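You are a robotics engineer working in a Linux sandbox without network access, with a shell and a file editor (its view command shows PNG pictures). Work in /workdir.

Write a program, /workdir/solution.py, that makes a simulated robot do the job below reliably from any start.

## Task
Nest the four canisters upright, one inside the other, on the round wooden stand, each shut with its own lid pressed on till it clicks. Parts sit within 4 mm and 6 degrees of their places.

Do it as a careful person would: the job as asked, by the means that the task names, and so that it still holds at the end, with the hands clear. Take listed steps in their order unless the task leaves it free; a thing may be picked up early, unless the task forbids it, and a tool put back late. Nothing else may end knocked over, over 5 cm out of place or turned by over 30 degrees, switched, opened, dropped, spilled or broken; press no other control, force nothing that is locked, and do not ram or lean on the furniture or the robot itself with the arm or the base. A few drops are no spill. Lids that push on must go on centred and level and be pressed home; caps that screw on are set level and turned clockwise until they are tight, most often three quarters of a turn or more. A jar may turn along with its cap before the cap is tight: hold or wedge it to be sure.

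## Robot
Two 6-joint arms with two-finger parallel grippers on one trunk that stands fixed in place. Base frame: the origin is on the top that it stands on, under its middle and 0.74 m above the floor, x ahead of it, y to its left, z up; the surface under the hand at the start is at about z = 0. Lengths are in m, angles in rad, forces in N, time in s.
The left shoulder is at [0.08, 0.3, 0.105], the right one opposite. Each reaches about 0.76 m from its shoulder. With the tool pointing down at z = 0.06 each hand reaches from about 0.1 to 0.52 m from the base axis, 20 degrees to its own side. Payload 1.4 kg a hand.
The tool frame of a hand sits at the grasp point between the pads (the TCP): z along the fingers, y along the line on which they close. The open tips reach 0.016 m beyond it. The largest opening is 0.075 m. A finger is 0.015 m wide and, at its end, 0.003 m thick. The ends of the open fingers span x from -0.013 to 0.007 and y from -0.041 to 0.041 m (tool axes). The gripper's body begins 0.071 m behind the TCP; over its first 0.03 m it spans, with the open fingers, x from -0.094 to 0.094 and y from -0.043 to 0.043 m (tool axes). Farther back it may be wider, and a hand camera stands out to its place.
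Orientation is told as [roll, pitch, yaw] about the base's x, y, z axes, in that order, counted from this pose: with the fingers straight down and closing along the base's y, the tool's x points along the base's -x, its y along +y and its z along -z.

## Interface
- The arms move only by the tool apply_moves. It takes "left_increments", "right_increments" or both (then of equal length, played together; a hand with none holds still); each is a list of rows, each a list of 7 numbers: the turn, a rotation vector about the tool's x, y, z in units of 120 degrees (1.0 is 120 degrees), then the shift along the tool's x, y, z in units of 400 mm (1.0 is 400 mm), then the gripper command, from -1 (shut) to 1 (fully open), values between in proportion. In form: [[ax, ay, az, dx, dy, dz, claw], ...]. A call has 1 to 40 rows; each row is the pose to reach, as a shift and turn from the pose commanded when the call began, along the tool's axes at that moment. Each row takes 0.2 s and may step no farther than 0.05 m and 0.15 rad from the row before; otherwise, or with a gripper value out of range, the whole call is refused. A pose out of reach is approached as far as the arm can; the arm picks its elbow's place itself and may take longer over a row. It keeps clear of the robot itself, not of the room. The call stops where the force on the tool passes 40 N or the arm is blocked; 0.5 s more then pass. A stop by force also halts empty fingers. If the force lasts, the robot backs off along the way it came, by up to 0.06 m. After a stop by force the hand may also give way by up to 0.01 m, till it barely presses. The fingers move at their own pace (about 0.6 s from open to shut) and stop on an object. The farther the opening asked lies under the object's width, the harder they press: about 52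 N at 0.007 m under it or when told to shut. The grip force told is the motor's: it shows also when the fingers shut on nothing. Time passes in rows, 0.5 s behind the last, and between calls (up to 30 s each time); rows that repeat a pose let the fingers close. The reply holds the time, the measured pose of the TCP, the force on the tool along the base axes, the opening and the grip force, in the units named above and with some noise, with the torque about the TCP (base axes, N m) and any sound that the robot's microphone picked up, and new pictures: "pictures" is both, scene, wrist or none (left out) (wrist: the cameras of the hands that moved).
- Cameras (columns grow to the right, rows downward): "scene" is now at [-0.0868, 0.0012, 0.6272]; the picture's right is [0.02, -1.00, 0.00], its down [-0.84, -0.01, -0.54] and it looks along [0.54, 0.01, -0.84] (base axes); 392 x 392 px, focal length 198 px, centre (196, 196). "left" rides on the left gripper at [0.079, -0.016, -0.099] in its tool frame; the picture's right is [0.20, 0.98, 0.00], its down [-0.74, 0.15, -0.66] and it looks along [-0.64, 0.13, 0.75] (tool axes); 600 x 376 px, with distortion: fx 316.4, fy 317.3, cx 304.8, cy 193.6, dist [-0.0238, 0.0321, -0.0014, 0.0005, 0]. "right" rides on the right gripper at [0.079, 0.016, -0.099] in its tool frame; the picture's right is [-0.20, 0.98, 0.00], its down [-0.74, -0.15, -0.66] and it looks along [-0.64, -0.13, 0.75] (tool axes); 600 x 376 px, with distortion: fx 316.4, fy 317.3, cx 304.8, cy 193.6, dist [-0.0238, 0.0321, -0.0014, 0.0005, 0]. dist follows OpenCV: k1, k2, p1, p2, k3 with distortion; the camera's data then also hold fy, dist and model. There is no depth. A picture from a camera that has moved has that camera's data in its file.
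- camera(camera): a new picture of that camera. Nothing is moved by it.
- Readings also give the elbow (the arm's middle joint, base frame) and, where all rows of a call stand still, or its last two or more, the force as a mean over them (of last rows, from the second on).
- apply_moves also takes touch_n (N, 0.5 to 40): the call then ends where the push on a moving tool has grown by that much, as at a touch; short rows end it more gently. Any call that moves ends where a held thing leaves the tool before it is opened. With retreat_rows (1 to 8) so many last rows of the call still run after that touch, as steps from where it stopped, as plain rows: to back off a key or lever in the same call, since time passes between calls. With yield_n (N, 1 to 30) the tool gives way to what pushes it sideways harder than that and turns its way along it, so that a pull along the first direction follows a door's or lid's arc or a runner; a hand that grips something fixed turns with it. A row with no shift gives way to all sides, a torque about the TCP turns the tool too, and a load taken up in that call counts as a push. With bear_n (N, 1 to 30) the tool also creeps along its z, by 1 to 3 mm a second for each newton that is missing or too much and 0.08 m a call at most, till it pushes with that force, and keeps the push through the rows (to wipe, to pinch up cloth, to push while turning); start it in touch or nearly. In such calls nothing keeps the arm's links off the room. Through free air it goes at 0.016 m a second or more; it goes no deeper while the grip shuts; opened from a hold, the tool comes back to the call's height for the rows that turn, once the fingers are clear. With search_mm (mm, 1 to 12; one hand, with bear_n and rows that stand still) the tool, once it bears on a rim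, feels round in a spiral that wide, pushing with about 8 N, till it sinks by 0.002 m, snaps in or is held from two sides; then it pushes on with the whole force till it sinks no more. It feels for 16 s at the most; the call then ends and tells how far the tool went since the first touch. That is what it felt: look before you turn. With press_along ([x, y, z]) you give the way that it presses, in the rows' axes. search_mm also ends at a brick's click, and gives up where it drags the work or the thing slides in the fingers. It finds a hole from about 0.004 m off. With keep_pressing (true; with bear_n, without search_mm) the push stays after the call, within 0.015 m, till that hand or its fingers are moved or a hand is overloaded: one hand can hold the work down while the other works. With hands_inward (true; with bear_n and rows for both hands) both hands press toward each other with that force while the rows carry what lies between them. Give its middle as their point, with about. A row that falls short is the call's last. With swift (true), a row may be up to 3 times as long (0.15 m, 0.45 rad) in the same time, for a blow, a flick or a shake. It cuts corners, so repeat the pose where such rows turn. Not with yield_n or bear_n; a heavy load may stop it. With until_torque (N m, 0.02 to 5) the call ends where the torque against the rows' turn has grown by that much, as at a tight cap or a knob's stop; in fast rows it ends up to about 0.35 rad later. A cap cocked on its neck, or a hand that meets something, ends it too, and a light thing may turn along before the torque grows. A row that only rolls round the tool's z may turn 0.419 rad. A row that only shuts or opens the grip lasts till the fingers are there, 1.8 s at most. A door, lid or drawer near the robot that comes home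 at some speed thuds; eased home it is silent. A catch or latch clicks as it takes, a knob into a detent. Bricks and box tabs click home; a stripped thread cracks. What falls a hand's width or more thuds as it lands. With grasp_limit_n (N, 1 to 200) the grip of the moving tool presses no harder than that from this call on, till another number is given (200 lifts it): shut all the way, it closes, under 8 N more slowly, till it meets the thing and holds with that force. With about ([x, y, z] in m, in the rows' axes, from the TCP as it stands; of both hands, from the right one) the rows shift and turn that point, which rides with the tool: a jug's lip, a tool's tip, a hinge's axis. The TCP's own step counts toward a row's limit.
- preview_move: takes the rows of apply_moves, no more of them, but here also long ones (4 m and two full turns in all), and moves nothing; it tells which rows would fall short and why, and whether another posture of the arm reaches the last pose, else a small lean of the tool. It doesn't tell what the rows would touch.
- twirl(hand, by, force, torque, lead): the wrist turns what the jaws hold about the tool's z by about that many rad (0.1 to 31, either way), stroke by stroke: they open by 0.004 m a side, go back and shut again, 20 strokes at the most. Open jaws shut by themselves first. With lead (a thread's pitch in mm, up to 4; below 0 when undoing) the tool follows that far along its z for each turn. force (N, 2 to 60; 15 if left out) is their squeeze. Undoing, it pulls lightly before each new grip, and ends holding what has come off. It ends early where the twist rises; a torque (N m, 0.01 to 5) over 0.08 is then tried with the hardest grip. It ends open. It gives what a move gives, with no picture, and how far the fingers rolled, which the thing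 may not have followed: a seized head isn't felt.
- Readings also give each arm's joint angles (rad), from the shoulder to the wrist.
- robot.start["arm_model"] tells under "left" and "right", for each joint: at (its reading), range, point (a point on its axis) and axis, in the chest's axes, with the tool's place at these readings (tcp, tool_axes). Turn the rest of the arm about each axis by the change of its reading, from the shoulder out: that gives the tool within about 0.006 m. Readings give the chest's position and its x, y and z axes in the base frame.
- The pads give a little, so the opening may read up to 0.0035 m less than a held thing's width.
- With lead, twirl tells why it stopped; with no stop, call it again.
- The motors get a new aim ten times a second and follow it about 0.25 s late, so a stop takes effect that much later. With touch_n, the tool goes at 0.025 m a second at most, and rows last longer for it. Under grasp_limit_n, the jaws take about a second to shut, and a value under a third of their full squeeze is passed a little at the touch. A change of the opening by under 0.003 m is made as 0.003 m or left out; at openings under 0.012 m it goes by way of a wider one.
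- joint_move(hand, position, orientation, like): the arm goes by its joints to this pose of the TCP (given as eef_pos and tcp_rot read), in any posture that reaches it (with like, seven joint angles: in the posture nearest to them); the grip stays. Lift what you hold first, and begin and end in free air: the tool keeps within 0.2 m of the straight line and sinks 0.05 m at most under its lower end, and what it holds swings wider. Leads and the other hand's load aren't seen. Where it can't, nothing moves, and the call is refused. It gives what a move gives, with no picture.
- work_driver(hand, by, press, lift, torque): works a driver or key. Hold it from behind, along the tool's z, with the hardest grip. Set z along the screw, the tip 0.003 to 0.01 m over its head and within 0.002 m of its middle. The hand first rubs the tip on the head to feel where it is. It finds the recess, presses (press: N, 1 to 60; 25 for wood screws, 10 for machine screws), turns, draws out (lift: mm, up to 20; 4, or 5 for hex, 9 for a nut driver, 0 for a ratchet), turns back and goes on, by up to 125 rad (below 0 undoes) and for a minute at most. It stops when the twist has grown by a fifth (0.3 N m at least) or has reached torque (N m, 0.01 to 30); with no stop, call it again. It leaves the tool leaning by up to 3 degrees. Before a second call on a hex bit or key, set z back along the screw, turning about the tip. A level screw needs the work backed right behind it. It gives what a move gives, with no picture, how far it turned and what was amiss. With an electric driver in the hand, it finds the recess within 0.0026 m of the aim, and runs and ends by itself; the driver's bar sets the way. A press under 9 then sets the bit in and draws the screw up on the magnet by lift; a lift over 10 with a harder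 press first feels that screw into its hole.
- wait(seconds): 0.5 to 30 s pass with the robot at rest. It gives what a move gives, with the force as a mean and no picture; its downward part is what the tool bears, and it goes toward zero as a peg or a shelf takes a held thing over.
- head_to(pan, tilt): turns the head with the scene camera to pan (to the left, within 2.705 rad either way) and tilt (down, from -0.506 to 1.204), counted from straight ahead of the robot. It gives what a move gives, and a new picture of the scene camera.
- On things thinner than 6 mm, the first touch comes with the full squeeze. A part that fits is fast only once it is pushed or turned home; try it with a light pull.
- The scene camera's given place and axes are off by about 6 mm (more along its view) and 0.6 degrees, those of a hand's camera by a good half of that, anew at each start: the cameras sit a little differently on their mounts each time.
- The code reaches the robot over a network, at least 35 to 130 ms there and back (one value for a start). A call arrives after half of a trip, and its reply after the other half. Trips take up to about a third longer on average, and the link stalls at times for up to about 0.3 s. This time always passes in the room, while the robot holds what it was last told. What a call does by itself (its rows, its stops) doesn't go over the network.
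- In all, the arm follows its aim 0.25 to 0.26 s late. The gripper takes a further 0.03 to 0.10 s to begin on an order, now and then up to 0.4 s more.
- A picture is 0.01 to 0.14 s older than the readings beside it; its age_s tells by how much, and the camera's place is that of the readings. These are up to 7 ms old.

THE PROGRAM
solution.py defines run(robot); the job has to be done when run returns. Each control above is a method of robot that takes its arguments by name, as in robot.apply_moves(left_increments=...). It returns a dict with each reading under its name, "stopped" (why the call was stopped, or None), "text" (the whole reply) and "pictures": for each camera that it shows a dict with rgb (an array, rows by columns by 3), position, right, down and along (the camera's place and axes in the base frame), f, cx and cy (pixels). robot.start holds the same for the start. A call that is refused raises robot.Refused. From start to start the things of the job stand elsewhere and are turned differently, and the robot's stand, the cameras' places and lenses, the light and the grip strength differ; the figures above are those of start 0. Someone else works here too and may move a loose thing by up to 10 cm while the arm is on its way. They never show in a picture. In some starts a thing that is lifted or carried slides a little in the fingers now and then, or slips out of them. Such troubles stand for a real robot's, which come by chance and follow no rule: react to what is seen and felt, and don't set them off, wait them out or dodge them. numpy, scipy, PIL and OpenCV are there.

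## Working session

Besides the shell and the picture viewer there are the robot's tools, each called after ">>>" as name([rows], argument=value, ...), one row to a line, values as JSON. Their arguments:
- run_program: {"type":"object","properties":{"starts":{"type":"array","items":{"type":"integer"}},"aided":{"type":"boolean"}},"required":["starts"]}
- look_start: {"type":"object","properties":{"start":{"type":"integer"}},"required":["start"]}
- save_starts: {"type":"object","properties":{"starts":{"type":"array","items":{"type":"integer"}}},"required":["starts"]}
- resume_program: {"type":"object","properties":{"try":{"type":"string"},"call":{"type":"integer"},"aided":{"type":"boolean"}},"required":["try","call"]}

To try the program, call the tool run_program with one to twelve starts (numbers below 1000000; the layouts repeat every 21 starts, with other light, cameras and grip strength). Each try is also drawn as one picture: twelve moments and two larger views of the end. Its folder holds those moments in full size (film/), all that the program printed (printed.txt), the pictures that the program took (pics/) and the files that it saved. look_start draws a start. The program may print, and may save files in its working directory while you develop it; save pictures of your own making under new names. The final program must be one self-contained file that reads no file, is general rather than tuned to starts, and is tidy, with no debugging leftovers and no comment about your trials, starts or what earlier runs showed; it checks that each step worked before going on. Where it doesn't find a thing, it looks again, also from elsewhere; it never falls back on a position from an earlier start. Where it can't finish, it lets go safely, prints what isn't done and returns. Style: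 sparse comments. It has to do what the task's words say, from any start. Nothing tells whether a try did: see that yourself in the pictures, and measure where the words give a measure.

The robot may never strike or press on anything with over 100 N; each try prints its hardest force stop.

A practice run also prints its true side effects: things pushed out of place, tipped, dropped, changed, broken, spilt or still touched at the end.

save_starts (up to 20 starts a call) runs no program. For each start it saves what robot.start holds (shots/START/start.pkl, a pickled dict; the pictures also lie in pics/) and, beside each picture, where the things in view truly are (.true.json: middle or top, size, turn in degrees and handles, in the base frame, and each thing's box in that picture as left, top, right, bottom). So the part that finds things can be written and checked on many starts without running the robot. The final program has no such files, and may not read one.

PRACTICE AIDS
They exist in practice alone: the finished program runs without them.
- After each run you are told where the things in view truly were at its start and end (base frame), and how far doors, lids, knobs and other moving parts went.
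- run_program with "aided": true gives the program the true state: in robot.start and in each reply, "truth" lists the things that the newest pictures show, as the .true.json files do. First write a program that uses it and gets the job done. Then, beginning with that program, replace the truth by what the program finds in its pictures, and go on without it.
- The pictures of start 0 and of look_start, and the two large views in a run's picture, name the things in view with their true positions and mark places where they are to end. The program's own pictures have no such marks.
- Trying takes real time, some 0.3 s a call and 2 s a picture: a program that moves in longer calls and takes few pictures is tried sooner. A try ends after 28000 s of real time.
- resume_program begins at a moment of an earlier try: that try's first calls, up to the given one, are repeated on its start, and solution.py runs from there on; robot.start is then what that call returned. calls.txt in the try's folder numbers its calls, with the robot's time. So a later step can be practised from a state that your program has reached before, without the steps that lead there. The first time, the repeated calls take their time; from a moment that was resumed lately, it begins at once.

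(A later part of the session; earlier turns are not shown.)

```bash
cd /workdir/dev; cat src/p3.py
```

```text
def distance(points, place, radius, top):
    """How far the points are from an upright cylinder."""
    aside, above = np.hypot(points[..., 0] - place[0], points[..., 1] - place[1]) - radius, points[..., 2] - top
    return np.where((aside > 0) & (above > 0), np.hypot(aside, above), np.maximum(aside, above))


class Hold:
    """A way to hold a thing: the tool's pose from the thing's origin, for a hand that comes along x."""

    def __init__(self, thing, offset, axes, opening, width, tips=False, stroke=1.):
        self.thing, self.offset, self.axes = thing, offset, axes
        self.opening, self.width, self.tips, self.stroke = opening, width, tips, stroke
        self.pitch = np.arccos(-axes[2, 2].clip(-1, 1))

    @classmethod
    def choices(cls, thing):
        """Lids and shut canisters are held by the knob, narrow canisters across, wide ones by the rim."""
        for pitch in (.05, .2, .33, .46, .6, .74, .86):
            axes = turn([0, -pitch, 0]) @ DOWN
            tip = axes @ [(-.5 + 5 * pitch) * MM, 0, FINGER[0, 0]]
            lowest = (axes @ [FINGER[0, 1], 0, FINGER[0, 0]])[2]
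            if thing.has_knob:
                yield cls(thing, np.r_[-tip[:2], thing.lid_z + SKIRT + 3.5 * MM - lowest], axes, 45 * MM, 2 * KNOB_R)
            elif 2 * thing.radius < FULL_OPENING - 10 * MM:
                yield cls(thing, np.r_[-tip[:2], thing.height - 24 * MM - lowest], axes, FULL_OPENING, 2 * thing.radius)
            else:
                for side in (-1, 1):
                    wall = np.array([0, side * (thing.radius - WALL / 2), thing.height - 11 * MM])
                    yield cls(thing, wall - axes @ [-3 * MM, 0, 5 * MM], axes, 30 * MM, WALL + 2 * MM)

    @classmethod
    def far_choices(cls, thing):
        """The hand reaches farthest on its side. It pinches a canister's near wall, or hooks a fingertip behind a
        lid's knob, or rests it on the lid, in strokes so short that it cannot slide off the edge.
        """
        for pitch, side in product(np.arange(.7, 1.21, .05), (-1, 1)):
            lean, sin, cos = turn([0, -pitch, 0]), np.sin(pitch), np.cos(pitch)
            axes = lean @ DOWN @ turn(side * np.pi / 2 * UP)
            if thing.is_lid:
                tip = lean @ [-FINGER[0, 3] - DRAG_OPENING / 2, 0, -FINGER[0, 0]]
                behind = [KNOB_R + 2 * MM + 4 * MM * np.tan(pitch + FINGER_TAPER), 0, thing.top - 4 * MM]
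                yield cls(thing, behind - tip, axes, DRAG_OPENING, 0.)
                yield cls(thing, [-.66 * thing.radius, 0, SKIRT] - tip, axes, DRAG_OPENING, 0., stroke=thing.radius / 4)
            elif not thing.lid:
                z = PINCHED * thing.height * cos
                opening = ((thing.height - z) * sin + 5 * MM) / (1 - sin ** 2 / 2)
                tips = [-thing.radius - 2 * MM + cos * opening / 2, 0, z]
                yield cls(thing, tips - FINGER[0, 0] * axes[:, 2], axes, opening, WALL + 2 * MM, True)

    def tool(self, places, yaws):
        frames = turn(np.asarray(yaws)[..., None] * UP)
        return places + frames @ self.offset, frames @ self.axes

    def origins(self, places, axes):
        return places - axes @ (self.axes.T @ self.offset)

    def tilts(self, axes):
        return np.arccos((axes[..., 2, :] @ self.axes[2]).clip(-1, 1))


class Planner:
    """Finds holds, stances, ways, free spots and the next move."""

    def __init__(self, belief, arms):
        self.belief, self.arms = belief, arms
        self.table, self.steepest, self.is_bold = None, 1., False
        self.under_hands = None

    @property
    def tight(self):
        return TIGHT / 2 if self.is_bold else TIGHT

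    def obstacles(self, arm):
        """Upright cylinders: the thing, its place, radius and top, and the margin for doubt."""
        yield None, np.zeros(3), 50 * MM, 1., 0.
        yield None, arm.base * [1, -1, 1], 120 * MM, 1., 0.
        for thing in self.belief.standing():
            place, doubt = self.belief.place(thing), 0. if thing.confirmed else 20 * MM
            if thing.has_knob:
                yield thing, place, KNOB_R + doubt, place[2] + thing.top, doubt / 4
            yield thing, place, thing.width + doubt, place[2] + thing.top - 16 * MM * thing.has_knob, doubt / 4

    @staticmethod
    def from_body(arm, places, axes):
        """How far the hand stays from the zones round the robot's body, which it refuses to enter."""
        middles, radii = arm.hand(30 * MM)
        hand = places[:, None] + middles @ axes.swapaxes(1, 2)
        return (np.minimum(distance(hand, arm.base, 70 * MM, .16), distance(hand, 0 * UP, 60 * MM, 1.)) - radii).min(1)

    def clearance(self, arm, places, axes, opening, hold=None, touching=()):
        """How far the arm, the hand and its load stay from everything, at each of the poses."""
        middles, radii = arm.hand(opening)
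        hand = places[:, None] + middles @ axes.swapaxes(1, 2)
        links, link_radii = arm.links(arm.solve(places, axes)[0])
        points, radii = np.hstack([hand, links]), np.r_[radii, link_radii]
        nearest = [(hand[..., 2] - radii[:len(middles)]).min(1) + 10 * MM, self.from_body(arm, places, axes)]
        if hold:
            origins, width = hold.origins(places, axes), hold.thing.width
            origins[:, 2] -= width * hold.tilts(axes)
            nearest += [distance(origins, arm.base, 55 * MM + width, 1.), origins[:, 2] + 5 * MM + bool(touching)]
        for thing, place, radius, top, doubt in self.obstacles(arm):
            if hold and thing is hold.thing and thing not in touching:
                continue
            counted = radii > 0 if thing in touching else radii >= 0
            nearest.append((distance(points[:, counted], place, radius, top) - radii[counted]).min(1) - doubt)
            if hold and thing not in touching:
                nearest.append(distance(origins, place, radius + width, top) - doubt + 7 * MM * bool(touching))
        return np.min(nearest, 0)

    def stance(self, arm, hold, place, rise, touching, force=0., care=1.):
        """The best yaw for going straight up or down at the place, and its merit; None if there is none."""
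        turns = np.array([0, -.35, .35, -.7, .7, -1.05, 1.05, -1.4, 1.4])
        heights = np.linspace(0, rise, 4)
        places, axes = hold.tool(place + np.tile(heights, len(turns))[:, None] * UP,
                                 arm.heading(place) + turns.repeat(len(heights)))
        joints, room = arm.posture(places, axes, 1)
        pressed = (joints + arm.give(joints, -force * UP))[::len(heights)]
        room = np.minimum(room.reshape(len(turns), -1).min(1), leeway(pressed))
        if room.max() < .05 * care:
            return None
        gaps = self.clearance(arm, places, axes, hold.opening, hold, touching).reshape(len(turns), -1).min(1)
        gaps = np.minimum(gaps, self.from_body(arm, *arm.skeleton(pressed)[2]))
        merit = np.minimum(gaps, ROOMY) / ROOMY - .25 * abs(turns) + 2 * np.minimum(room, .12)
        merit[(gaps < self.tight * care) | (room < .05 * care)] = -np.inf
        return (arm.heading(place) + turns[merit.argmax()], merit.max()) if merit.max() > -np.inf else None

    def waypoints(self, arm, start, goal, lean, count):
        """Random postures over the start, over the goal and in between."""
        random = self.belief.random
        first, last = (arm.state(*arm.pose(posture)) for posture in (start, goal))
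        low, high = sorted([first[2], last[2]])
        parts = random.uniform(-.5, 1.5, count).clip(0, 1)
        states = first + parts[:, None] * (last - first)
        states[:, :4] += random.normal(size=(count, 4)) * [.25, .1, 0, .4] * random.random((count, 1))
        states[::2, 1] += (parts * (1 - parts) * random.uniform(-1, 1, count))[::2]
        states[:, 2] = random.uniform(low, max(high, .27), count)
        states[::3, 2] = high
        states[:, 4] += lean * random.random(count) ** 2
        postures, room = arm.posture(*arm.poses(states), 1)
        return postures[room > .03]

    @staticmethod
    def cheapest(postures, least, clearance, neighbours):
        """The best way from the first posture to the last: its postures' numbers and its legs' clearances."""
        lengths = norm((postures[:, None] - postures) * LEVERS)
        linked = lengths.argsort(1).argsort(1) <= neighbours * np.r_[3, np.ones(len(postures) - 2), 3][:, None]
        costs, checked = csr_matrix((linked | linked.T) * (lengths + .03)), {}
        for _ in range(400):
            totals, following = dijkstra(costs, indices=len(postures) - 1, return_predecessors=True)
            if totals[0] > 50:
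                break
            nodes = [0]
            while following[nodes[-1]] >= 0:
                nodes.append(following[nodes[-1]])
            legs = list(zip(nodes, nodes[1:]))
            if all(leg in checked for leg in legs):
                return nodes, [checked[leg] for leg in legs]
            for a, b in set(legs) - set(checked):
                gaps = clearance(np.linspace(postures[a], postures[b], int(lengths[a, b] / (15 * MM)) + 3))
                checked[a, b] = checked[b, a] = gaps.min()
                cramped = lengths[a, b] * 6 * np.maximum(1 - gaps / ROOMY, 0).mean()
                costs[a, b] = costs[b, a] = costs[a, b] + (cramped if gaps.min() > min(least[[a, b]]) else 100)
        return None

    def route(self, arm, start, goal, opening, hold=None, cares=(2., 1.)):
        """A way between two postures, as a list of legs (posture, clearance); None if there is none."""
        lean = .8 if not hold else .11 if hold.thing.is_full else .3

        def clearance(postures):
            places, axes = arm.pose(postures)
            gaps = self.clearance(arm, places, axes, opening, hold)
            return np.where(hold.tilts(axes) > lean + .04, -1., gaps) if hold else gaps

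        for care in cares:
            postures = np.vstack([start, self.waypoints(arm, start, goal, lean, 150 if care > 1 else 2000), goal])
            gaps = clearance(postures)
            keep = np.r_[True, gaps[1:-1] > TIGHT * care + 3 * MM, True]
            postures, least = postures[keep], np.minimum(gaps[keep] - MM, TIGHT * care)
            way = self.cheapest(postures, least, clearance, 12)
            if way:
                postures = postures[way[0]]
                nodes, gaps = self.cheapest(postures, least[way[0]], clearance, len(postures))
                return list(zip(postures[nodes[1:]], gaps))
        return None

    def goal(self, thing, seat):
        """Where the thing belongs on its seat, how high it has to hover over that, and what it may touch."""
        if not isinstance(seat, Thing):
            return seat, HOVER, (thing,)
        depth = OVERLAP if thing.is_lid else seat.height - (RECESS_Z if seat.is_stand else FLOOR)
        below = [other for other in self.belief.standing() if other.seat is seat] + seat.stack
        place = self.belief.place(seat) + (seat.height - depth) * UP
        if not thing.is_lid:  # The seat may be a little off on its own seat, so the difference is split.
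            place[:2] = np.mean([self.belief.place(each)[:2] for each in seat.stack], 0)
        return place, depth + 22 * MM, (thing, *below)

    def delivery(self, arm, hold, seat, care=1.):
        """The stance in which the held thing can be put on its seat, which may be a spot on the table."""
        if isinstance(seat, Thing) and hold.pitch > self.steepest:
            return None
        force = 28. * (hold.thing.is_lid and isinstance(seat, Thing))
        return self.stance(arm, hold, *self.goal(hold.thing, seat), force, care)

    def lift(self, thing):
        """How high the thing is lifted, and what the fingers may come close to."""
        return self.goal(thing, thing.seat)[1:] if thing.seat else (HOVER, (thing,))

    def nudge(self, thing):
        """The best arm, hold and yaw for shifting the thing within its seat."""
        options = [(arm, hold, self.stance(arm, hold, self.belief.place(thing), HOVER, self.lift(thing)[1], care=.5))
                   for arm in self.arms for hold in Hold.choices(thing)]
        options = [option for option in options if option[2]]
        if not options:
            raise Trouble(f'no way to centre the {thing.name}')
        arm, hold, (yaw, _) = max(options, key=lambda option: option[2][1] - 1.2 * option[1].pitch)
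        return arm, hold, yaw

    def drag(self, thing):
        """The best move that draws a far thing nearer; None if there is none."""
        place, best = self.belief.place(thing), (-np.inf, None)
        for arm, hold, aside in product(self.arms, Hold.far_choices(thing), (0, -.3, .3, -.6, .6)):
            if thing.seat or not .56 < arm.reach(place) < .87:
                continue
            yaw = arm.heading(place)
            lengths = np.arange(0, min(4.5 * hold.stroke, .125 if thing.is_lid else .3), 10 * MM)
            path = np.vstack([place + HOVER / 2 * UP, place - ring(lengths, 0, yaw + aside + 0 * lengths)])
            places, axes = hold.tool(path, np.full(len(path), yaw))
            gaps = self.clearance(arm, places, axes, hold.opening, hold, (thing,))
            usable = (arm.posture(places, axes, 1)[1] > .03) & (gaps > self.tight + MM) & (arm.reach(path) > .5)
            count = np.cumprod(usable).sum()
            if count > 4 and (thing.is_lid or arm.reach(path[count - 1]) < .55):
                gain = arm.reach(place) - arm.reach(path[count - 1])
                merit = gain + 3 * (min(gaps[:count].min(), ROOMY) - TIGHT) - .05 * (hold.pitch - .7)
                best = (merit, (arm, hold, yaw, path[count - 1])) if merit > best[0] else best
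        return best[1]

    def assess(self, thing, seats, care=1.):
        """How nearly the thing can be brought to one of the seats, and the move that does it, if there is one."""
        place, (rise, touching) = self.belief.place(thing), self.lift(thing)
        holds = list(Hold.choices(thing))
        picks = {(arm, hold): self.stance(arm, hold, place, rise, touching, 0., care)
                 for arm in self.arms for hold in holds}
        level = 0
        for seat in seats:
            ends = {(arm, hold): self.delivery(arm, hold, seat, care) for arm, hold in picks}
            for arm in self.arms:
                level = max(level, any(picks[arm, hold] for hold in holds) + any(ends[arm, hold] for hold in holds))
            options = [(arm, hold) for arm, hold in picks if picks[arm, hold] and ends[arm, hold]]
            options.sort(key=lambda option: 1.2 * option[1].pitch - picks[option][1] - ends[option][1])
            for arm, hold in options[:4]:
                level = 3
                goal, hover, _ = self.goal(thing, seat)
                places = np.array([place + rise * UP, goal + hover * UP])
                start, end = arm.posture(*hold.tool(places, [picks[arm, hold][0], ends[arm, hold][0]]))[0]
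                if (self.route(arm, start, end, hold.opening, hold)
                        and self.route(arm, arm.joints, start, hold.opening)):
                    return 5, (arm, hold, picks[arm, hold][0], seat)
        move = None if any(picks.values()) else self.drag(thing)
        return (4, move) if move else (level + .5 * any(picks.values()), None)

    def spots(self, thing, near):
        """Free spots on the table for the thing, best first; they suit the arm that is nearest to a place."""
        places = np.mgrid[0:.7:.02, -.9:.9:.02, 0:1].reshape(3, -1).T
        arm, other = sorted(self.arms, key=lambda arm: arm.reach(near))
        edges = ConvexHull(np.vstack(self.table + self.under_hands * self.is_bold)[:, :2]).equations
        inside = -(places[:, :2] @ edges[:, :2].T + edges[:, 2]).max(1) - .6 * thing.width
        gaps = np.min([norm((places - place)[:, :2]) - radius - thing.width - .25 * min(top, .14)
                       for each, place, radius, top, _ in self.obstacles(arm) if each is not thing], 0)
        away = norm(places - self.belief.place(thing))
        merit = np.minimum(gaps, 50 * MM) - .5 * np.maximum(abs(arm.reach(places) - .35) - .05, 0) - .04 * away
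        nearest = np.minimum(arm.reach(places), other.reach(places))
        usable = (inside > 0) & (gaps > 0) & (nearest > .24) & (nearest < .56) & (away > 40 * MM * (not thing.holder))
        chosen = []
        for place in places[usable][np.argsort(-merit[usable])]:
            if len(chosen) < 14 and all(norm(place - spot) > 70 * MM for spot in chosen):
                chosen.append(place)
        return chosen

    def imagine(self, spots, thing, seats):
        """How nearly the thing could be brought to a seat if some things stood at other spots."""
        kept = self.belief.mean.copy()
        for mover, spot in spots.items():
            self.belief.mean[mover.slot][:3] = spot
        level = self.assess(thing, seats, 1.3)[0]
        self.belief.mean = kept
        return level

    def next_move(self, thing, seats, spared=()):
        """The move (arm, hold, yaw, seat) that brings the thing to a seat, or else one that helps toward that."""
        level, move = self.assess(thing, seats)
        if move or len(spared) > 2:
            return move
        ends = [self.belief.place(thing), self.goal(thing, seats[0])[0]]
        standing = self.belief.standing(*spared)
        bases = [other.seat for other in standing]
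        loose = [other for other in standing if not (other.is_stand or other in bases)]
        parties = [other for other in loose if other is thing or (other is seats[0] and not other.seat)]
        others = sorted((other for other in loose if other not in parties and not other.seat),
                        key=lambda other: norm(ends - self.belief.place(other)).min() - other.width - other.top)
        best = level, None
        for mover, *later in [[each] for each in parties + others] + list(permutations(others, 2)) * self.is_bold:
            cleared = dict.fromkeys(later, NOWHERE)
            if mover not in parties:
                gained = self.imagine({**cleared, mover: NOWHERE}, thing, seats)
                if gained <= best[0] or (later and gained <= self.imagine(cleared, thing, seats)):
                    continue
            spots = self.spots(mover, ends[mover is thing])
            levels = [self.imagine({**cleared, mover: spot}, thing, seats) for spot in spots]
            top = max(levels, default=0)
            if top > best[0]:
                move = self.next_move(mover, [spot for spot, each in zip(spots, levels) if each == top],
                                      (*spared, thing))
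                best = (top, move) if move else best
            if best[0] >= (4 if later else 5):
                break
        return best[1]

    def rescue(self, thing, seat):
        """A move that brings a far thing nearer before the thing bars the way to it; None if none is needed."""
        goal = self.goal(thing, seat)[0]
        for other in self.belief.standing(thing, seat):
            spots = self.spots(other, goal)
            is_far = min(arm.reach(self.belief.place(other)) for arm in self.arms) > .57
            if spots and is_far and self.imagine({thing: goal}, other, spots) < 5:
                return self.next_move(other, spots)
        return None

    def plan(self, thing, seat):
        """The next move. A hand that leans less works more exactly, so things are moved nearer if that allows it.

        A bold plan is the last resort: it keeps less clearance, uses more of the table and clears two things away.
        """
        for self.steepest, self.is_bold in ((.62, False), (.76, False), (.9, False), (.9, True)):
            move = self.next_move(thing, [seat])
            if move:
                break
        self.steepest, self.is_bold = 1., False
        return move
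```

```bash
cd /workdir/dev; cat src/p4.py
```

```text
class Driver:
    """Moves the arms and takes pictures."""

    def __init__(self, robot):
        self.robot = robot
        self.belief = Belief()
        self.arms = [Arm(name, self.belief) for name in ('left', 'right')]
        self.planner = Planner(self.belief, self.arms)
        self.sounds, self.calls = '', 0
        self.first_view = self.head_view(robot.start)
        self.planner.under_hands = [arm.pose()[0] for arm in self.arms]
        for arm in self.arms:
            arm.command, arm.view = arm.joints, View(robot.start['pictures'][arm.name])

    def take(self, reply):
        for arm in self.arms:
            arm.read(reply)
        return reply

    def call(self, control, **arguments):
        self.calls += 1
        try:
            reply = self.take(getattr(self.robot, control)(**arguments))
        except self.robot.Refused as refusal:
            raise Trouble(str(refusal)) from refusal
        self.sounds += str(reply.get('heard'))
        return reply

    def send(self, arm, postures, preview=False, **options):
        path = np.vstack([arm.command, postures])
        places, axes = arm.skeleton(path)[2]
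        twists = turn_of(axes[1:] @ axes[:-1].swapaxes(1, 2))
        steps = np.maximum(norm(np.diff(places, axis=0)) / .04, norm(twists) / .12)
        path = np.vstack([np.linspace(a, b, int(count) + 2)[1:] for a, b, count in zip(path, path[1:], steps)])
        path = path.clip(JOINT_LOW, JOINT_HIGH)
        for part in np.array_split(path, (len(path) + 39) // 40):
            (origin, frame), (places, axes) = arm.skeleton(arm.command)[2], arm.skeleton(part)[2]
            rows = np.c_[turn_of(frame.T @ axes) / (2 * np.pi / 3), (places - origin) @ frame / .4,
                         np.full(len(part), 2 * arm.grip / FULL_OPENING - 1)]
            moves = {arm.name + '_increments': rows.tolist()}
            if preview and 'fall short' in self.robot.preview_move(**moves)['text']:
                raise Trouble('the arm cannot press there')
            arm.trail(part, PLAY + STICTION)
            reply = self.call('apply_moves', **moves, **options)
            arm.command = arm.joints if reply['stopped'] else part[-1]
            if arm.load and ('left the tool' in str(reply['stopped'])
                             or arm.opening < min(arm.load_width / 2, arm.load_width - 2.5 * MM)):
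                raise Trouble(f'the {self.note_drop(arm).name} slipped out')
            if reply['stopped']:
                arm.in_step = False
                raise Trouble(reply['stopped'])
        return reply

    def note_drop(self, arm):
        """Supposes that the load has fallen straight down, on its seat or on the table."""
        thing, place = arm.load, self.belief.place(arm.load) * [1, 1, 0]
        arm.load = thing.holder = None
        arm.in_step = thing.confirmed = False
        if thing.is_full:
            print(f'The shut {thing.name} fell; what is in it may have shifted, and cannot be checked.')
        if isinstance(arm.errand, Thing):
            goal = self.planner.goal(thing, arm.errand)[0]
            if norm((goal - place)[:2]) < 20 * MM:
                thing.seat, place[2] = arm.errand, goal[2]
        self.belief.put(thing, place, 10 * MM, *((2 * MM, .05) if thing.seat else ()))
        return thing

    def get_in_step(self, arm):
        """Makes the commanded pose known; the hand has to be in free air."""
        place, axes = arm.skeleton(arm.joints)[2]
        joints = arm.joints
        self.call('joint_move', hand=arm.name, position=place.tolist(),
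                  orientation=Rotation.from_matrix(axes @ DOWN).as_euler('xyz').tolist())
        arm.command, arm.in_step = joints, True

    def drive(self, arm, wanted):
        """Takes the arm through postures, and gives by how much its joints then miss the last one."""
        lead = np.linspace(arm.lag(), arm.trim, len(wanted) + 1)[1:]
        self.send(arm, wanted + arm.sag(wanted) + lead)
        if arm.in_step and (abs(arm.lag()) > BLOCKED).any():
            arm.in_step = False
            self.send(arm, [arm.joints])
            raise Trouble('the hand is held up')
        return wanted[-1] - arm.joints

    def glide(self, arm, axes, *places):
        """Goes through the places in straight lines."""
        here, now = arm.pose()
        path, frames = [], []
        for place in places:
            twist = turn_of(axes @ now.T)
            parts = eased(1 + (norm(place - here) + .1 * norm(twist)) / (12 * MM))[:, None]
            path.append(here + parts * (place - here))
            frames.append(turn(parts * twist) @ now)
            here, now = place, axes
        return self.drive(arm, arm.posture(np.vstack(path), np.vstack(frames))[0])

    def settle(self, arm, place, axes, tolerance, slack=None, hop=HOP):
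        """Goes to a true pose. The joints stick, so a miss is mended by coming down anew."""
        for attempt in range(10):
            miss = self.glide(arm, axes, *[place + hop * UP] * (attempt > 0), place)
            arm.trim = (arm.trim + .6 * miss).clip(-BLOCKED / 2, BLOCKED / 2)
            miss = (place - arm.pose()[0]) / (1 + .15 * attempt)
            if norm(miss[:2]) < tolerance and abs(miss[2]) < (slack or 2 * tolerance + .5 * MM):
                return
        raise Trouble('the hand does not get there')

    def travel(self, arm, *goals):
        """Goes to the first of the postures to which there is a free way."""
        routes = (self.planner.route(arm, arm.joints, goal, arm.opening, arm.load and arm.hold(), cares)
                  for cares in ((2., 1.), (.7, .4)) for goal in goals)
        legs = next(filter(None, routes), None)
        if not legs:
            raise Trouble('no free way')
        postures = [arm.joints]
        for via, clearance in legs:
            way = via - postures[-1]
            step = np.clip(1.3 * clearance, 10 * MM, 24 * MM if arm.load and not arm.load.has_knob else 36 * MM)
            postures += [*(postures[-1] + eased(norm(way * LEVERS) / step)[:, None] * way), via]
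        arm.trim, arm.parked, arm.free_z = np.zeros(6), False, 0.
        self.drive(arm, np.array(postures[1:]))
        arm.free_z = arm.pose(postures[-1])[0][2]

    def back_off(self, arm):
        """Rises straight to the height at which the hand arrived."""
        place, axes = arm.pose()
        if place[2] < arm.free_z - 10 * MM:
            self.glide(arm, axes, np.r_[place[:2], arm.free_z])
        if not arm.in_step:
            self.get_in_step(arm)

    def bear_down(self, arm, force):
        """Lets the hand rest where it is and push straight down."""
        return self.send(arm, [arm.joints + arm.give(arm.joints, -force * UP)] * 2, preview=force > 0)

    def ease_off(self, arm):
        """Takes the push off, in two goes, as the arm springs back."""
        for _ in range(2):
            self.bear_down(arm, 0.)

    def set_grip(self, arm, opening, force=200):
        arm.grip = opening
        self.send(arm, [arm.command], grasp_limit_n=force)

    def mask_arms(self, view, arms):
        for arm in arms:
            for middle, radius in zip(*arm.links(arm.joints)):
                depth = (middle - view.eye) @ view.axes[:, 2]
                if depth > radius:
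                    cv2.circle(view.blind, view.project(middle).round().astype(int).tolist(),
                               int((radius + 15 * MM) * view.picture['f'] / depth), 1, -1)
            place, axes = arm.pose()
            view.cover(view.blind, place + arm.hand(arm.opening)[0] @ axes.T, 4)

    def head_view(self, reply):
        view = View(self.take(reply)['pictures']['scene'])
        self.mask_arms(view, self.arms)
        return view

    def snapshot(self, arm):
        return self.send(arm, [arm.command], pictures='wrist')

    def hand_view(self, arm, reply):
        view = arm.view = View(self.take(reply)['pictures'][arm.name])
        arm.mask_fingers(view)
        arm.aim(view)
        self.mask_arms(view, [other for other in self.arms if other is not arm])
        return view


class Worker(Driver):
    """Finds the things and does the job."""

    def __init__(self, robot):
        super().__init__(robot)
        self.things = self.belief.things

    # Finding things

    def survey(self):
        """Finds all the things; the area that they span is known to be table."""
        for arm in self.arms:
            if not arm.in_step:
                self.glide(arm, *arm.pose(arm.lookout(arm.heading(arm.pose()[0]), .34, .22))[::-1])
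                self.get_in_step(arm)
            self.park(arm)
        self.search([self.first_view] + self.head_views())
        self.sweep()
        for thing in self.belief.standing():  # What is far away needs a closer look.
            thing.confirmed &= self.nearest_arm(thing).reach(self.belief.place(thing)) < .66
        self.find_all()
        footprints = [self.belief.place(thing) + ring(thing.radius, 0, around(16)) for thing in self.belief.present]
        self.planner.table = footprints + [arm.base for arm in self.arms]

    def head_views(self):
        return [self.head_view(self.call('head_to', pan=pan, tilt=.9)) for pan in (-.5, .5)]

    def glance(self, arm):
        """Looks with the head over the arm's side of the table, and tells whether something was moved."""
        view = self.head_view(self.call('head_to', pan=.4 * arm.side, tilt=.9))
        return sum(self.belief.follow(thing, view) for thing in self.belief.standing() if not thing.seat)

    def nearest_arm(self, thing):
        return min(self.arms, key=lambda arm: arm.reach(self.belief.place(thing)))

    def search(self, views):
        """Gives the things that are not found their likeliest places in the views, the surest first."""
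        finds = {}
        while True:
            for thing in self.belief.present:
                if not thing.found and thing not in finds:
                    finds[thing] = max((self.belief.spot(thing, view) for view in views), key=lambda find: find[1])
            best = max(finds, key=lambda thing: finds[thing][1] + .3 * (not thing.is_lid), default=None)
            if not best:
                return
            place, score = finds[best]
            if score > .25:
                self.belief.relocate(best, place)
            finds = {thing: find for thing, find in finds.items() if norm(find[0] - place) > thing.width + best.width}
            if not best.found:
                return

    def observe(self, arm, reply, things, reach=.65):
        """Tracks the things, nearest first; tells for each whether it was seen, missed or hidden."""
        view = self.hand_view(arm, reply)
        self.belief.drift(arm)
        distances = {thing: norm(self.belief.place(thing) - view.eye) for thing in things if thing.found}
        seen = {thing: self.belief.track(thing, view, arm) if distances[thing] < reach else None
                for thing in sorted(distances, key=lambda thing: (not thing.holder, distances[thing]))}
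        for thing in seen:
            if seen[thing] is False and not thing.holder:
                thing.confirmed = False
        return seen

    def look(self, arm, *needed):
        """Updates the belief from a new picture, and tells whether the last of the needed things showed in it."""
        seen = self.observe(arm, self.snapshot(arm), self.belief.present, .45)
        for thing in needed:
            if seen[thing] is False and not thing.holder:
                raise Trouble(f'the {thing.name} is not where it was')
        return bool(seen[needed[-1]])

    def lose(self, thing):
        if thing.seat is None or thing.seat.confirmed:
            thing.not_at.append(self.belief.place(thing))
            thing.found = thing.confirmed = thing.in_place = False
            thing.seat = None

    def sweep(self):
        """Looks over the table with both hands, which also shows how their cameras and readings are off."""
        shots = []
        for arm in self.arms:
            self.use(arm)
            self.set_grip(arm, FULL_OPENING)
            for reach, z, headings in ((.21, .19, (1.15, .6, .05, -.5, -1.)), (.36, .21, (-.8, -.3, .2, .7))):
                for heading in headings:
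                    self.travel(arm, arm.lookout(heading * arm.side, reach, z))
                    shots.append((arm, self.snapshot(arm)))
            arm.calibrate_mount([View(reply['pictures'][arm.name]) for each, reply in shots if each is arm])
        things = self.belief.present
        for _ in range(4):
            results = [self.observe(arm, reply, things) for arm, reply in shots]
            for thing in results[0]:
                if not thing.confirmed and any(result[thing] is False for result in results):
                    self.lose(thing)
            things = [thing for thing in self.belief.present if not thing.found]
            if not things:
                return
            self.search([self.hand_view(arm, reply) for arm, reply in shots])

    def go_to_see(self, arm, things, postures, costs):
        """Goes to that one of the postures from which the things show best for its cost."""
        gaps = self.planner.clearance(arm, *arm.pose(postures), arm.opening, arm.load and arm.hold())
        merits, now = 30 * np.minimum(gaps - 15 * MM, 0) - costs - 10 * (leeway(postures) < .03), arm.joints
        arm.mask_fingers(arm.view)
        for i, arm.joints in enumerate(postures):
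            arm.aim(arm.view)
            merits[i] += np.mean([min(self.belief.share(thing, arm.view), .7) for thing in things])
        arm.joints = now
        self.travel(arm, *postures[np.argsort(-merits)[:3]])

    def overlook(self, arm, things, aside=0.):
        """Takes the empty hand to where its camera looks down on the things."""
        place = self.belief.place(things[0]) + things[0].top * UP
        postures = np.array([arm.lookout(arm.heading(place) + aside + turned, reach, z) for turned in (-.2, 0, .2)
                             for reach in np.clip(arm.reach(place) - np.arange(0, .3, .05), .17, .5)
                             for z in (.12, .17, .22, .26)])
        places, axes = arm.pose(postures)
        rays = places + axes @ (CAMERA_AT * arm.mirror) - place
        self.go_to_see(arm, things, postures, abs(norm(rays) - .2) - .5 * rays[:, 2] / norm(rays))

    def inspect(self, thing):
        arm = self.nearest_arm(thing)
        self.use(arm)
        self.belief.loosen(thing, 5 * MM)
        for aside in (0, .35, -.35):
            if thing.confirmed or not thing.found:
                return
            self.overlook(arm, [thing], aside)
            if self.observe(arm, self.snapshot(arm), self.belief.present)[thing] is False and not thing.seat:
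                break
        if not thing.confirmed:
            self.lose(thing)

    def find_all(self):
        for attempt in range(6):
            for thing in self.belief.standing():
                if not thing.confirmed and (thing.seat is None or thing.seat.confirmed):
                    self.inspect(thing)
            if all(thing.confirmed for thing in self.belief.present):
                return
            if attempt % 3 == 2:
                for thing in self.belief.present:
                    thing.not_at = []
                self.sweep()
            elif not all(thing.found for thing in self.belief.present):
                for arm in self.arms:
                    self.park(arm)
                self.search(self.head_views())
        raise Trouble('cannot find the ' + ', '.join(t.name for t in self.belief.present if not t.confirmed))

    # Handling things

    def park(self, arm):
        if not arm.parked:
            self.travel(arm, arm.lookout(1.65 * arm.side, .22, .21))
            arm.parked = True

    def use(self, arm):
        for other in self.arms:
            if other is not arm:
                self.park(other)

    def approach(self, arm, hold, yaw, rise):
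        """Brings the fingers down to the thing, looking at it on the way."""
        thing = hold.thing
        start = self.belief.place(thing)

        def above(height):
            return hold.tool(self.belief.place(thing) + height * UP, yaw)

        self.set_grip(arm, hold.opening)
        self.travel(arm, arm.posture(*above(rise))[0])
        self.belief.loosen(thing, .5 * MM)
        seen = False
        for height, following, tolerance in ((HOVER, 5 * MM, 2 * MM), (5 * MM, 0., MM)):
            if height < rise and not seen:
                self.glide(arm, *above(height)[::-1])
            seen |= self.look(arm, thing)
            if norm(self.belief.place(thing) - start) > 12 * MM:
                raise Trouble(f'the {thing.name} has moved')
            self.settle(arm, *above(following), tolerance, 1.5 * tolerance)
        if not seen and not thing.seat:
            thing.confirmed = False
            raise Trouble(f'the {thing.name} does not show')

    def drag(self, arm, hold, yaw, spot):
        """Presses a fingertip on a lid and draws it toward the spot."""
        thing = hold.thing
        way = spot - self.belief.place(thing)
        strokes = int(norm(way) / hold.stroke) + 1
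        for _ in range(strokes):
            self.approach(arm, hold, yaw, HOVER / 2)
            start, tip = self.belief.place(thing), arm.pose()[0]
            self.bear_down(arm, DRAG_FORCE)
            path = start + eased(norm(way) / strokes / (10 * MM))[:, None] * way / strokes
            postures = arm.posture(*hold.tool(path, np.full(len(path), yaw)))[0]
            push = DRAG_FORCE * (.5 * way / norm(way) - UP)
            self.send(arm, postures + arm.sag(postures) + arm.give(postures, push))
            self.ease_off(arm)
            self.belief.put(thing, start + (arm.pose()[0] - tip) * [1, 1, 0], 8 * MM)
            self.back_off(arm)
        thing.confirmed = False

    def grasp(self, arm, hold, yaw, rise):
        thing = hold.thing
        self.approach(arm, hold, yaw, rise)
        self.set_grip(arm, 0., 10 + (4 if thing.has_knob else 12) * thing.weight)
        if not hold.width - 5 * MM < arm.opening < hold.width + 5 * MM:
            arm.in_step = False
            self.set_grip(arm, hold.opening)
            self.belief.loosen(thing, 5 * MM)
            raise Trouble(f'the grip on the {thing.name} failed')
        place, axes = arm.pose()
        frame = turn(yaw * UP)
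        offset, doubt = (self.belief.place(thing) - place) @ frame, (1.5 * MM, .7 * MM, .012)
        if hold.tips:
            frame, doubt = frame @ turn([0, -hold.pitch, 0]), (3 * MM, 4 * MM, .06)
            offset = np.array([thing.radius - WALL / 2, 0, -FINGER[0, 0] - PINCHED * thing.height])
        arm.load, arm.load_axes, thing.holder, thing.seat = thing, axes.T @ frame, arm, None
        arm.load_width, thing.in_place = arm.opening, False
        self.belief.put(thing, offset, *doubt)

    def pick(self, arm, hold, yaw):
        self.grasp(arm, hold, yaw, self.planner.lift(hold.thing)[0])
        self.back_off(arm)
        self.look(arm, hold.thing)
        self.glance(arm)

    def fetch(self, arm, hold, yaw, spot):
        """The pinch tips a far canister toward the hand, which rights it once it is near enough."""
        self.grasp(arm, hold, yaw, HOVER / 2)
        place, axes = hold.tool(spot + HOVER / 2 * UP, yaw)
        self.glide(arm, axes, place)
        self.glide(arm, turn(ring(hold.pitch - .28, 0, yaw + np.pi / 2)) @ axes, place + HOVER / 2 * UP)
        self.look(arm, hold.thing)

    def hover(self, arm, seat, yaw, offset, tolerance):
        place = self.planner.goal(arm.load, seat)[0]
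        self.settle(arm, *arm.hold().tool(place + offset, yaw), tolerance)

    def peek(self, arm, seat, yaw, sides):
        """Holds the load beside the seat so that both show; tells whether they did."""
        place, rise, _ = self.planner.goal(arm.load, seat)
        grid = np.array([[-back, side * aside, -down] for back in (0, .6, 1.3, 2, 2.6) for side in sides
                         for aside in (.4, .8, 1.3, 2) for down in (0, .4)])
        offsets = grid * [seat.radius, seat.radius, rise] @ turn(yaw * UP).T
        poses = arm.hold().tool(place + rise * UP + offsets, np.full(len(grid), yaw))
        self.go_to_see(arm, [seat], arm.posture(*poses)[0], 2 * norm(offsets))
        return self.look(arm, arm.load, seat)

    def let_go(self, arm):
        """Opens the hand; gives where the load was left."""
        thing = arm.load
        place = self.belief.place(thing)
        arm.load = thing.holder = None
        arm.in_step = False
        self.set_grip(arm, next(Hold.choices(thing)).opening)
        return place

    def press(self, arm, canister, yaw):
        """Sets the held lid on the canister and pushes harder and harder until it clicks."""
        lid = arm.load
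        self.hover(arm, canister, yaw, (OVERLAP + 9 * MM) * UP, 1.5 * MM)
        self.look(arm, lid, canister)
        self.hover(arm, canister, yaw, (OVERLAP + 4 * MM) * UP, .6 * MM)
        goal = self.planner.goal(lid, canister)[0]
        self.glide(arm, *arm.hold().tool(goal - 2 * MM * UP, yaw)[::-1])
        self.bear_down(arm, 3.)
        try:
            if self.belief.place(lid)[2] < goal[2] + 4 * MM:
                self.set_grip(arm, 0., 35)
                for force in np.arange(6., 35., 4.):
                    self.bear_down(arm, force)
                    if 'snap' in self.sounds:
                        return
                    if self.belief.place(lid)[2] < goal[2] - 10 * MM:
                        break
        finally:
            self.ease_off(arm)
        self.belief.loosen(canister, 2 * MM)
        self.belief.loosen(lid, MM, MM, .01)
        raise Trouble(f'the {lid.name} did not click')

    def shut(self, arm, canister, yaw):
        lid, self.sounds = arm.load, ''
        try:
            self.press(arm, canister, yaw)
        except Trouble:
            if 'snap' not in self.sounds or not arm.load:
                raise
        self.let_go(arm)
        canister.lid, lid.in_place, canister.in_place = lid, True, False
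        for inner in [lid] + [other for other in self.belief.present if other.seat is canister]:
            canister.weight += inner.weight
            canister.is_full |= inner is not lid
            self.belief.present.remove(inner)
        self.belief.loosen(canister, 1.5 * MM)
        self.back_off(arm)

    def land(self, arm, seat, yaw, goal, height):
        """Lowers the load from that height onto the goal, and leaves it there."""
        thing = arm.load
        tolerance = .7 * MM if isinstance(seat, Thing) and not seat.is_stand else 4 * MM
        self.settle(arm, *arm.hold().tool(goal - 1.5 * MM * UP, yaw), tolerance, 3 * MM, height + 1.5 * MM)
        self.belief.put(thing, np.r_[self.let_go(arm)[:2], goal[2]], 2 * MM)
        thing.seat = seat if isinstance(seat, Thing) else None
        self.back_off(arm)

    def nest(self, arm, seat, yaw):
        thing = arm.load
        height = seat.height - RECESS_Z + 5 * MM if seat.is_stand else 6 * MM
        self.hover(arm, seat, yaw, (height + 4 * MM) * UP, 1.5 * MM)
        self.look(arm, thing, seat)
        self.hover(arm, seat, yaw, height * UP, MM)
        self.land(arm, seat, yaw, self.planner.goal(thing, seat)[0], height)

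    def centre(self, thing, seat):
        """Checks from above how well the thing stands in its seat, and corrects that."""
        arm = self.nearest_arm(seat)
        self.use(arm)
        self.belief.loosen(seat, MM)
        for aside in (0, .3, -.3):
            self.overlook(arm, [seat, thing], aside)
            seen = self.observe(arm, self.snapshot(arm), self.belief.present, .45)
            if seen[thing] and seen[seat]:
                break
        else:
            raise Trouble(f'the {thing.name} does not show in its place')
        target = self.planner.goal(thing, seat)[0]
        miss = (self.belief.place(thing) - target) * [1, 1, 0]
        allowed = (4 if thing.lid else 2.8) if seat.is_stand else min(1.5 + .3 * thing.nudges, 2.8)
        thing.in_place = norm(miss) < allowed * MM
        if not thing.in_place:
            thing.nudges += 1
            arm, hold, yaw = self.planner.nudge(thing)
            arm.errand, arm.tries = seat, 0
            self.use(arm)
            self.grasp(arm, hold, yaw, HOVER)
            goal = np.r_[(self.belief.place(thing) - miss)[:2], target[2]]
            height = 17 * MM if seat.is_stand else 6 * MM
            for place in (goal + miss, goal):
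                self.glide(arm, *arm.hold().tool(place + height * UP, yaw)[::-1])
            self.land(arm, seat, yaw, goal, height)

    def deliver(self, arm, seat):
        """Puts the load on its seat, which is a thing or a spot on the table."""
        thing, on_table = arm.load, not isinstance(seat, Thing)
        stance = self.planner.delivery(arm, arm.hold(), seat, .3)
        if not stance:
            raise Trouble(f'no room to put the {thing.name} down')
        yaw = stance[0]
        rise = self.planner.goal(thing, seat)[1]
        self.belief.loosen(thing, .3 * MM, .3 * MM, .003)
        if not on_table:
            self.belief.loosen(seat, .5 * MM)
            if not sum(self.peek(arm, seat, yaw, sides) for sides in ([[1], [-1]] if thing.is_lid else [[1, -1]])):
                seat.confirmed = False
                raise Trouble(f'the {seat.name} does not show')
        self.travel(arm, arm.posture(*arm.hold().tool(self.planner.goal(thing, seat)[0] + rise * UP, yaw))[0])
        if on_table:
            self.look(arm, thing)
            self.land(arm, seat, yaw, seat, HOP)
        else:
            self.hover(arm, seat, yaw, rise * UP, 2 * MM)
            (self.shut if thing.is_lid else self.nest)(arm, seat, yaw)

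    def advance(self, thing, seat):
        """Puts the thing on its seat, or does one move that helps toward that."""
        if thing.seat is seat and not thing.is_lid:
            return self.centre(thing, seat)
        move = (seat.is_stand and self.planner.rescue(thing, seat)) or self.planner.plan(thing, seat)
        if not move:
            thing.confirmed = seat.confirmed = False
            raise Trouble(f'no way to bring the {thing.name} to the {seat.name}')
        arm, hold, yaw, arm.errand = move
        arm.tries = 0
        self.use(arm)
        if self.glance(arm):
            return
        if hold.tips:
            self.fetch(*move)
        elif not hold.width:
            self.drag(*move)
        else:
            self.pick(arm, hold, yaw)
            self.deliver(arm, arm.errand)

    def unload(self, arm):
        """Tries the delivery again, or else puts the load on the table."""
        seat = arm.errand
        arm.tries += 1
        if arm.tries > (3 if arm.load.has_knob else 1) or not isinstance(seat, Thing) or not seat.confirmed:
            if not all(thing.found for thing in self.belief.present):
                self.search(self.head_views())
            spots = self.planner.spots(arm.load, arm.pose()[0])
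            seat = next((spot for care in (1., .3) for spot in spots
                         if self.planner.delivery(arm, arm.hold(), spot, care)), None)
            if seat is None:
                raise Trouble(f'no free spot for the {arm.load.name}')
        self.deliver(arm, seat)

    def free(self, arm):
        self.back_off(arm)
        if arm.load:
            self.unload(arm)

    def withdraw(self, arm):
        """Takes the hand clear. A load that can go nowhere else is lowered until something bears it."""
        arm.errand = None
        with suppress(Trouble):
            self.free(arm)
        if arm.load:
            place, axes = arm.pose()
            path = place - np.linspace(0, self.belief.place(arm.load)[2], 30)[:, None] * UP
            with suppress(Trouble):
                self.send(arm, arm.posture(path, np.array([axes] * len(path)))[0], touch_n=8)
        if arm.load:
            self.let_go(arm)
        self.back_off(arm)
        self.park(arm)

    def undone(self):
        return [(self.things[thing], self.things[seat]) for thing, seat in STEPS if not self.things[thing].in_place]

    def work(self):
        troubles = []
        while self.undone() and self.calls < MOST_CALLS and all(troubles.count(each) < 7 for each in troubles):
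            try:
                if self.planner.table is None:
                    self.survey()
                for arm in self.arms:
                    self.free(arm)
                self.find_all()
                self.advance(*self.undone()[0])
            except (Trouble, ValueError) as trouble:
                troubles.append(str(trouble))
        for arm in self.arms * 2:
            with suppress(Trouble):
                self.withdraw(arm)
        for thing, seat in self.undone():
            print(f'Not done: the {thing.name} is not known to sit right on or in the {seat.name}.')
        if self.undone() and troubles:
            print('Last trouble:', troubles[-1])


def run(robot):
    Worker(robot).work()
```

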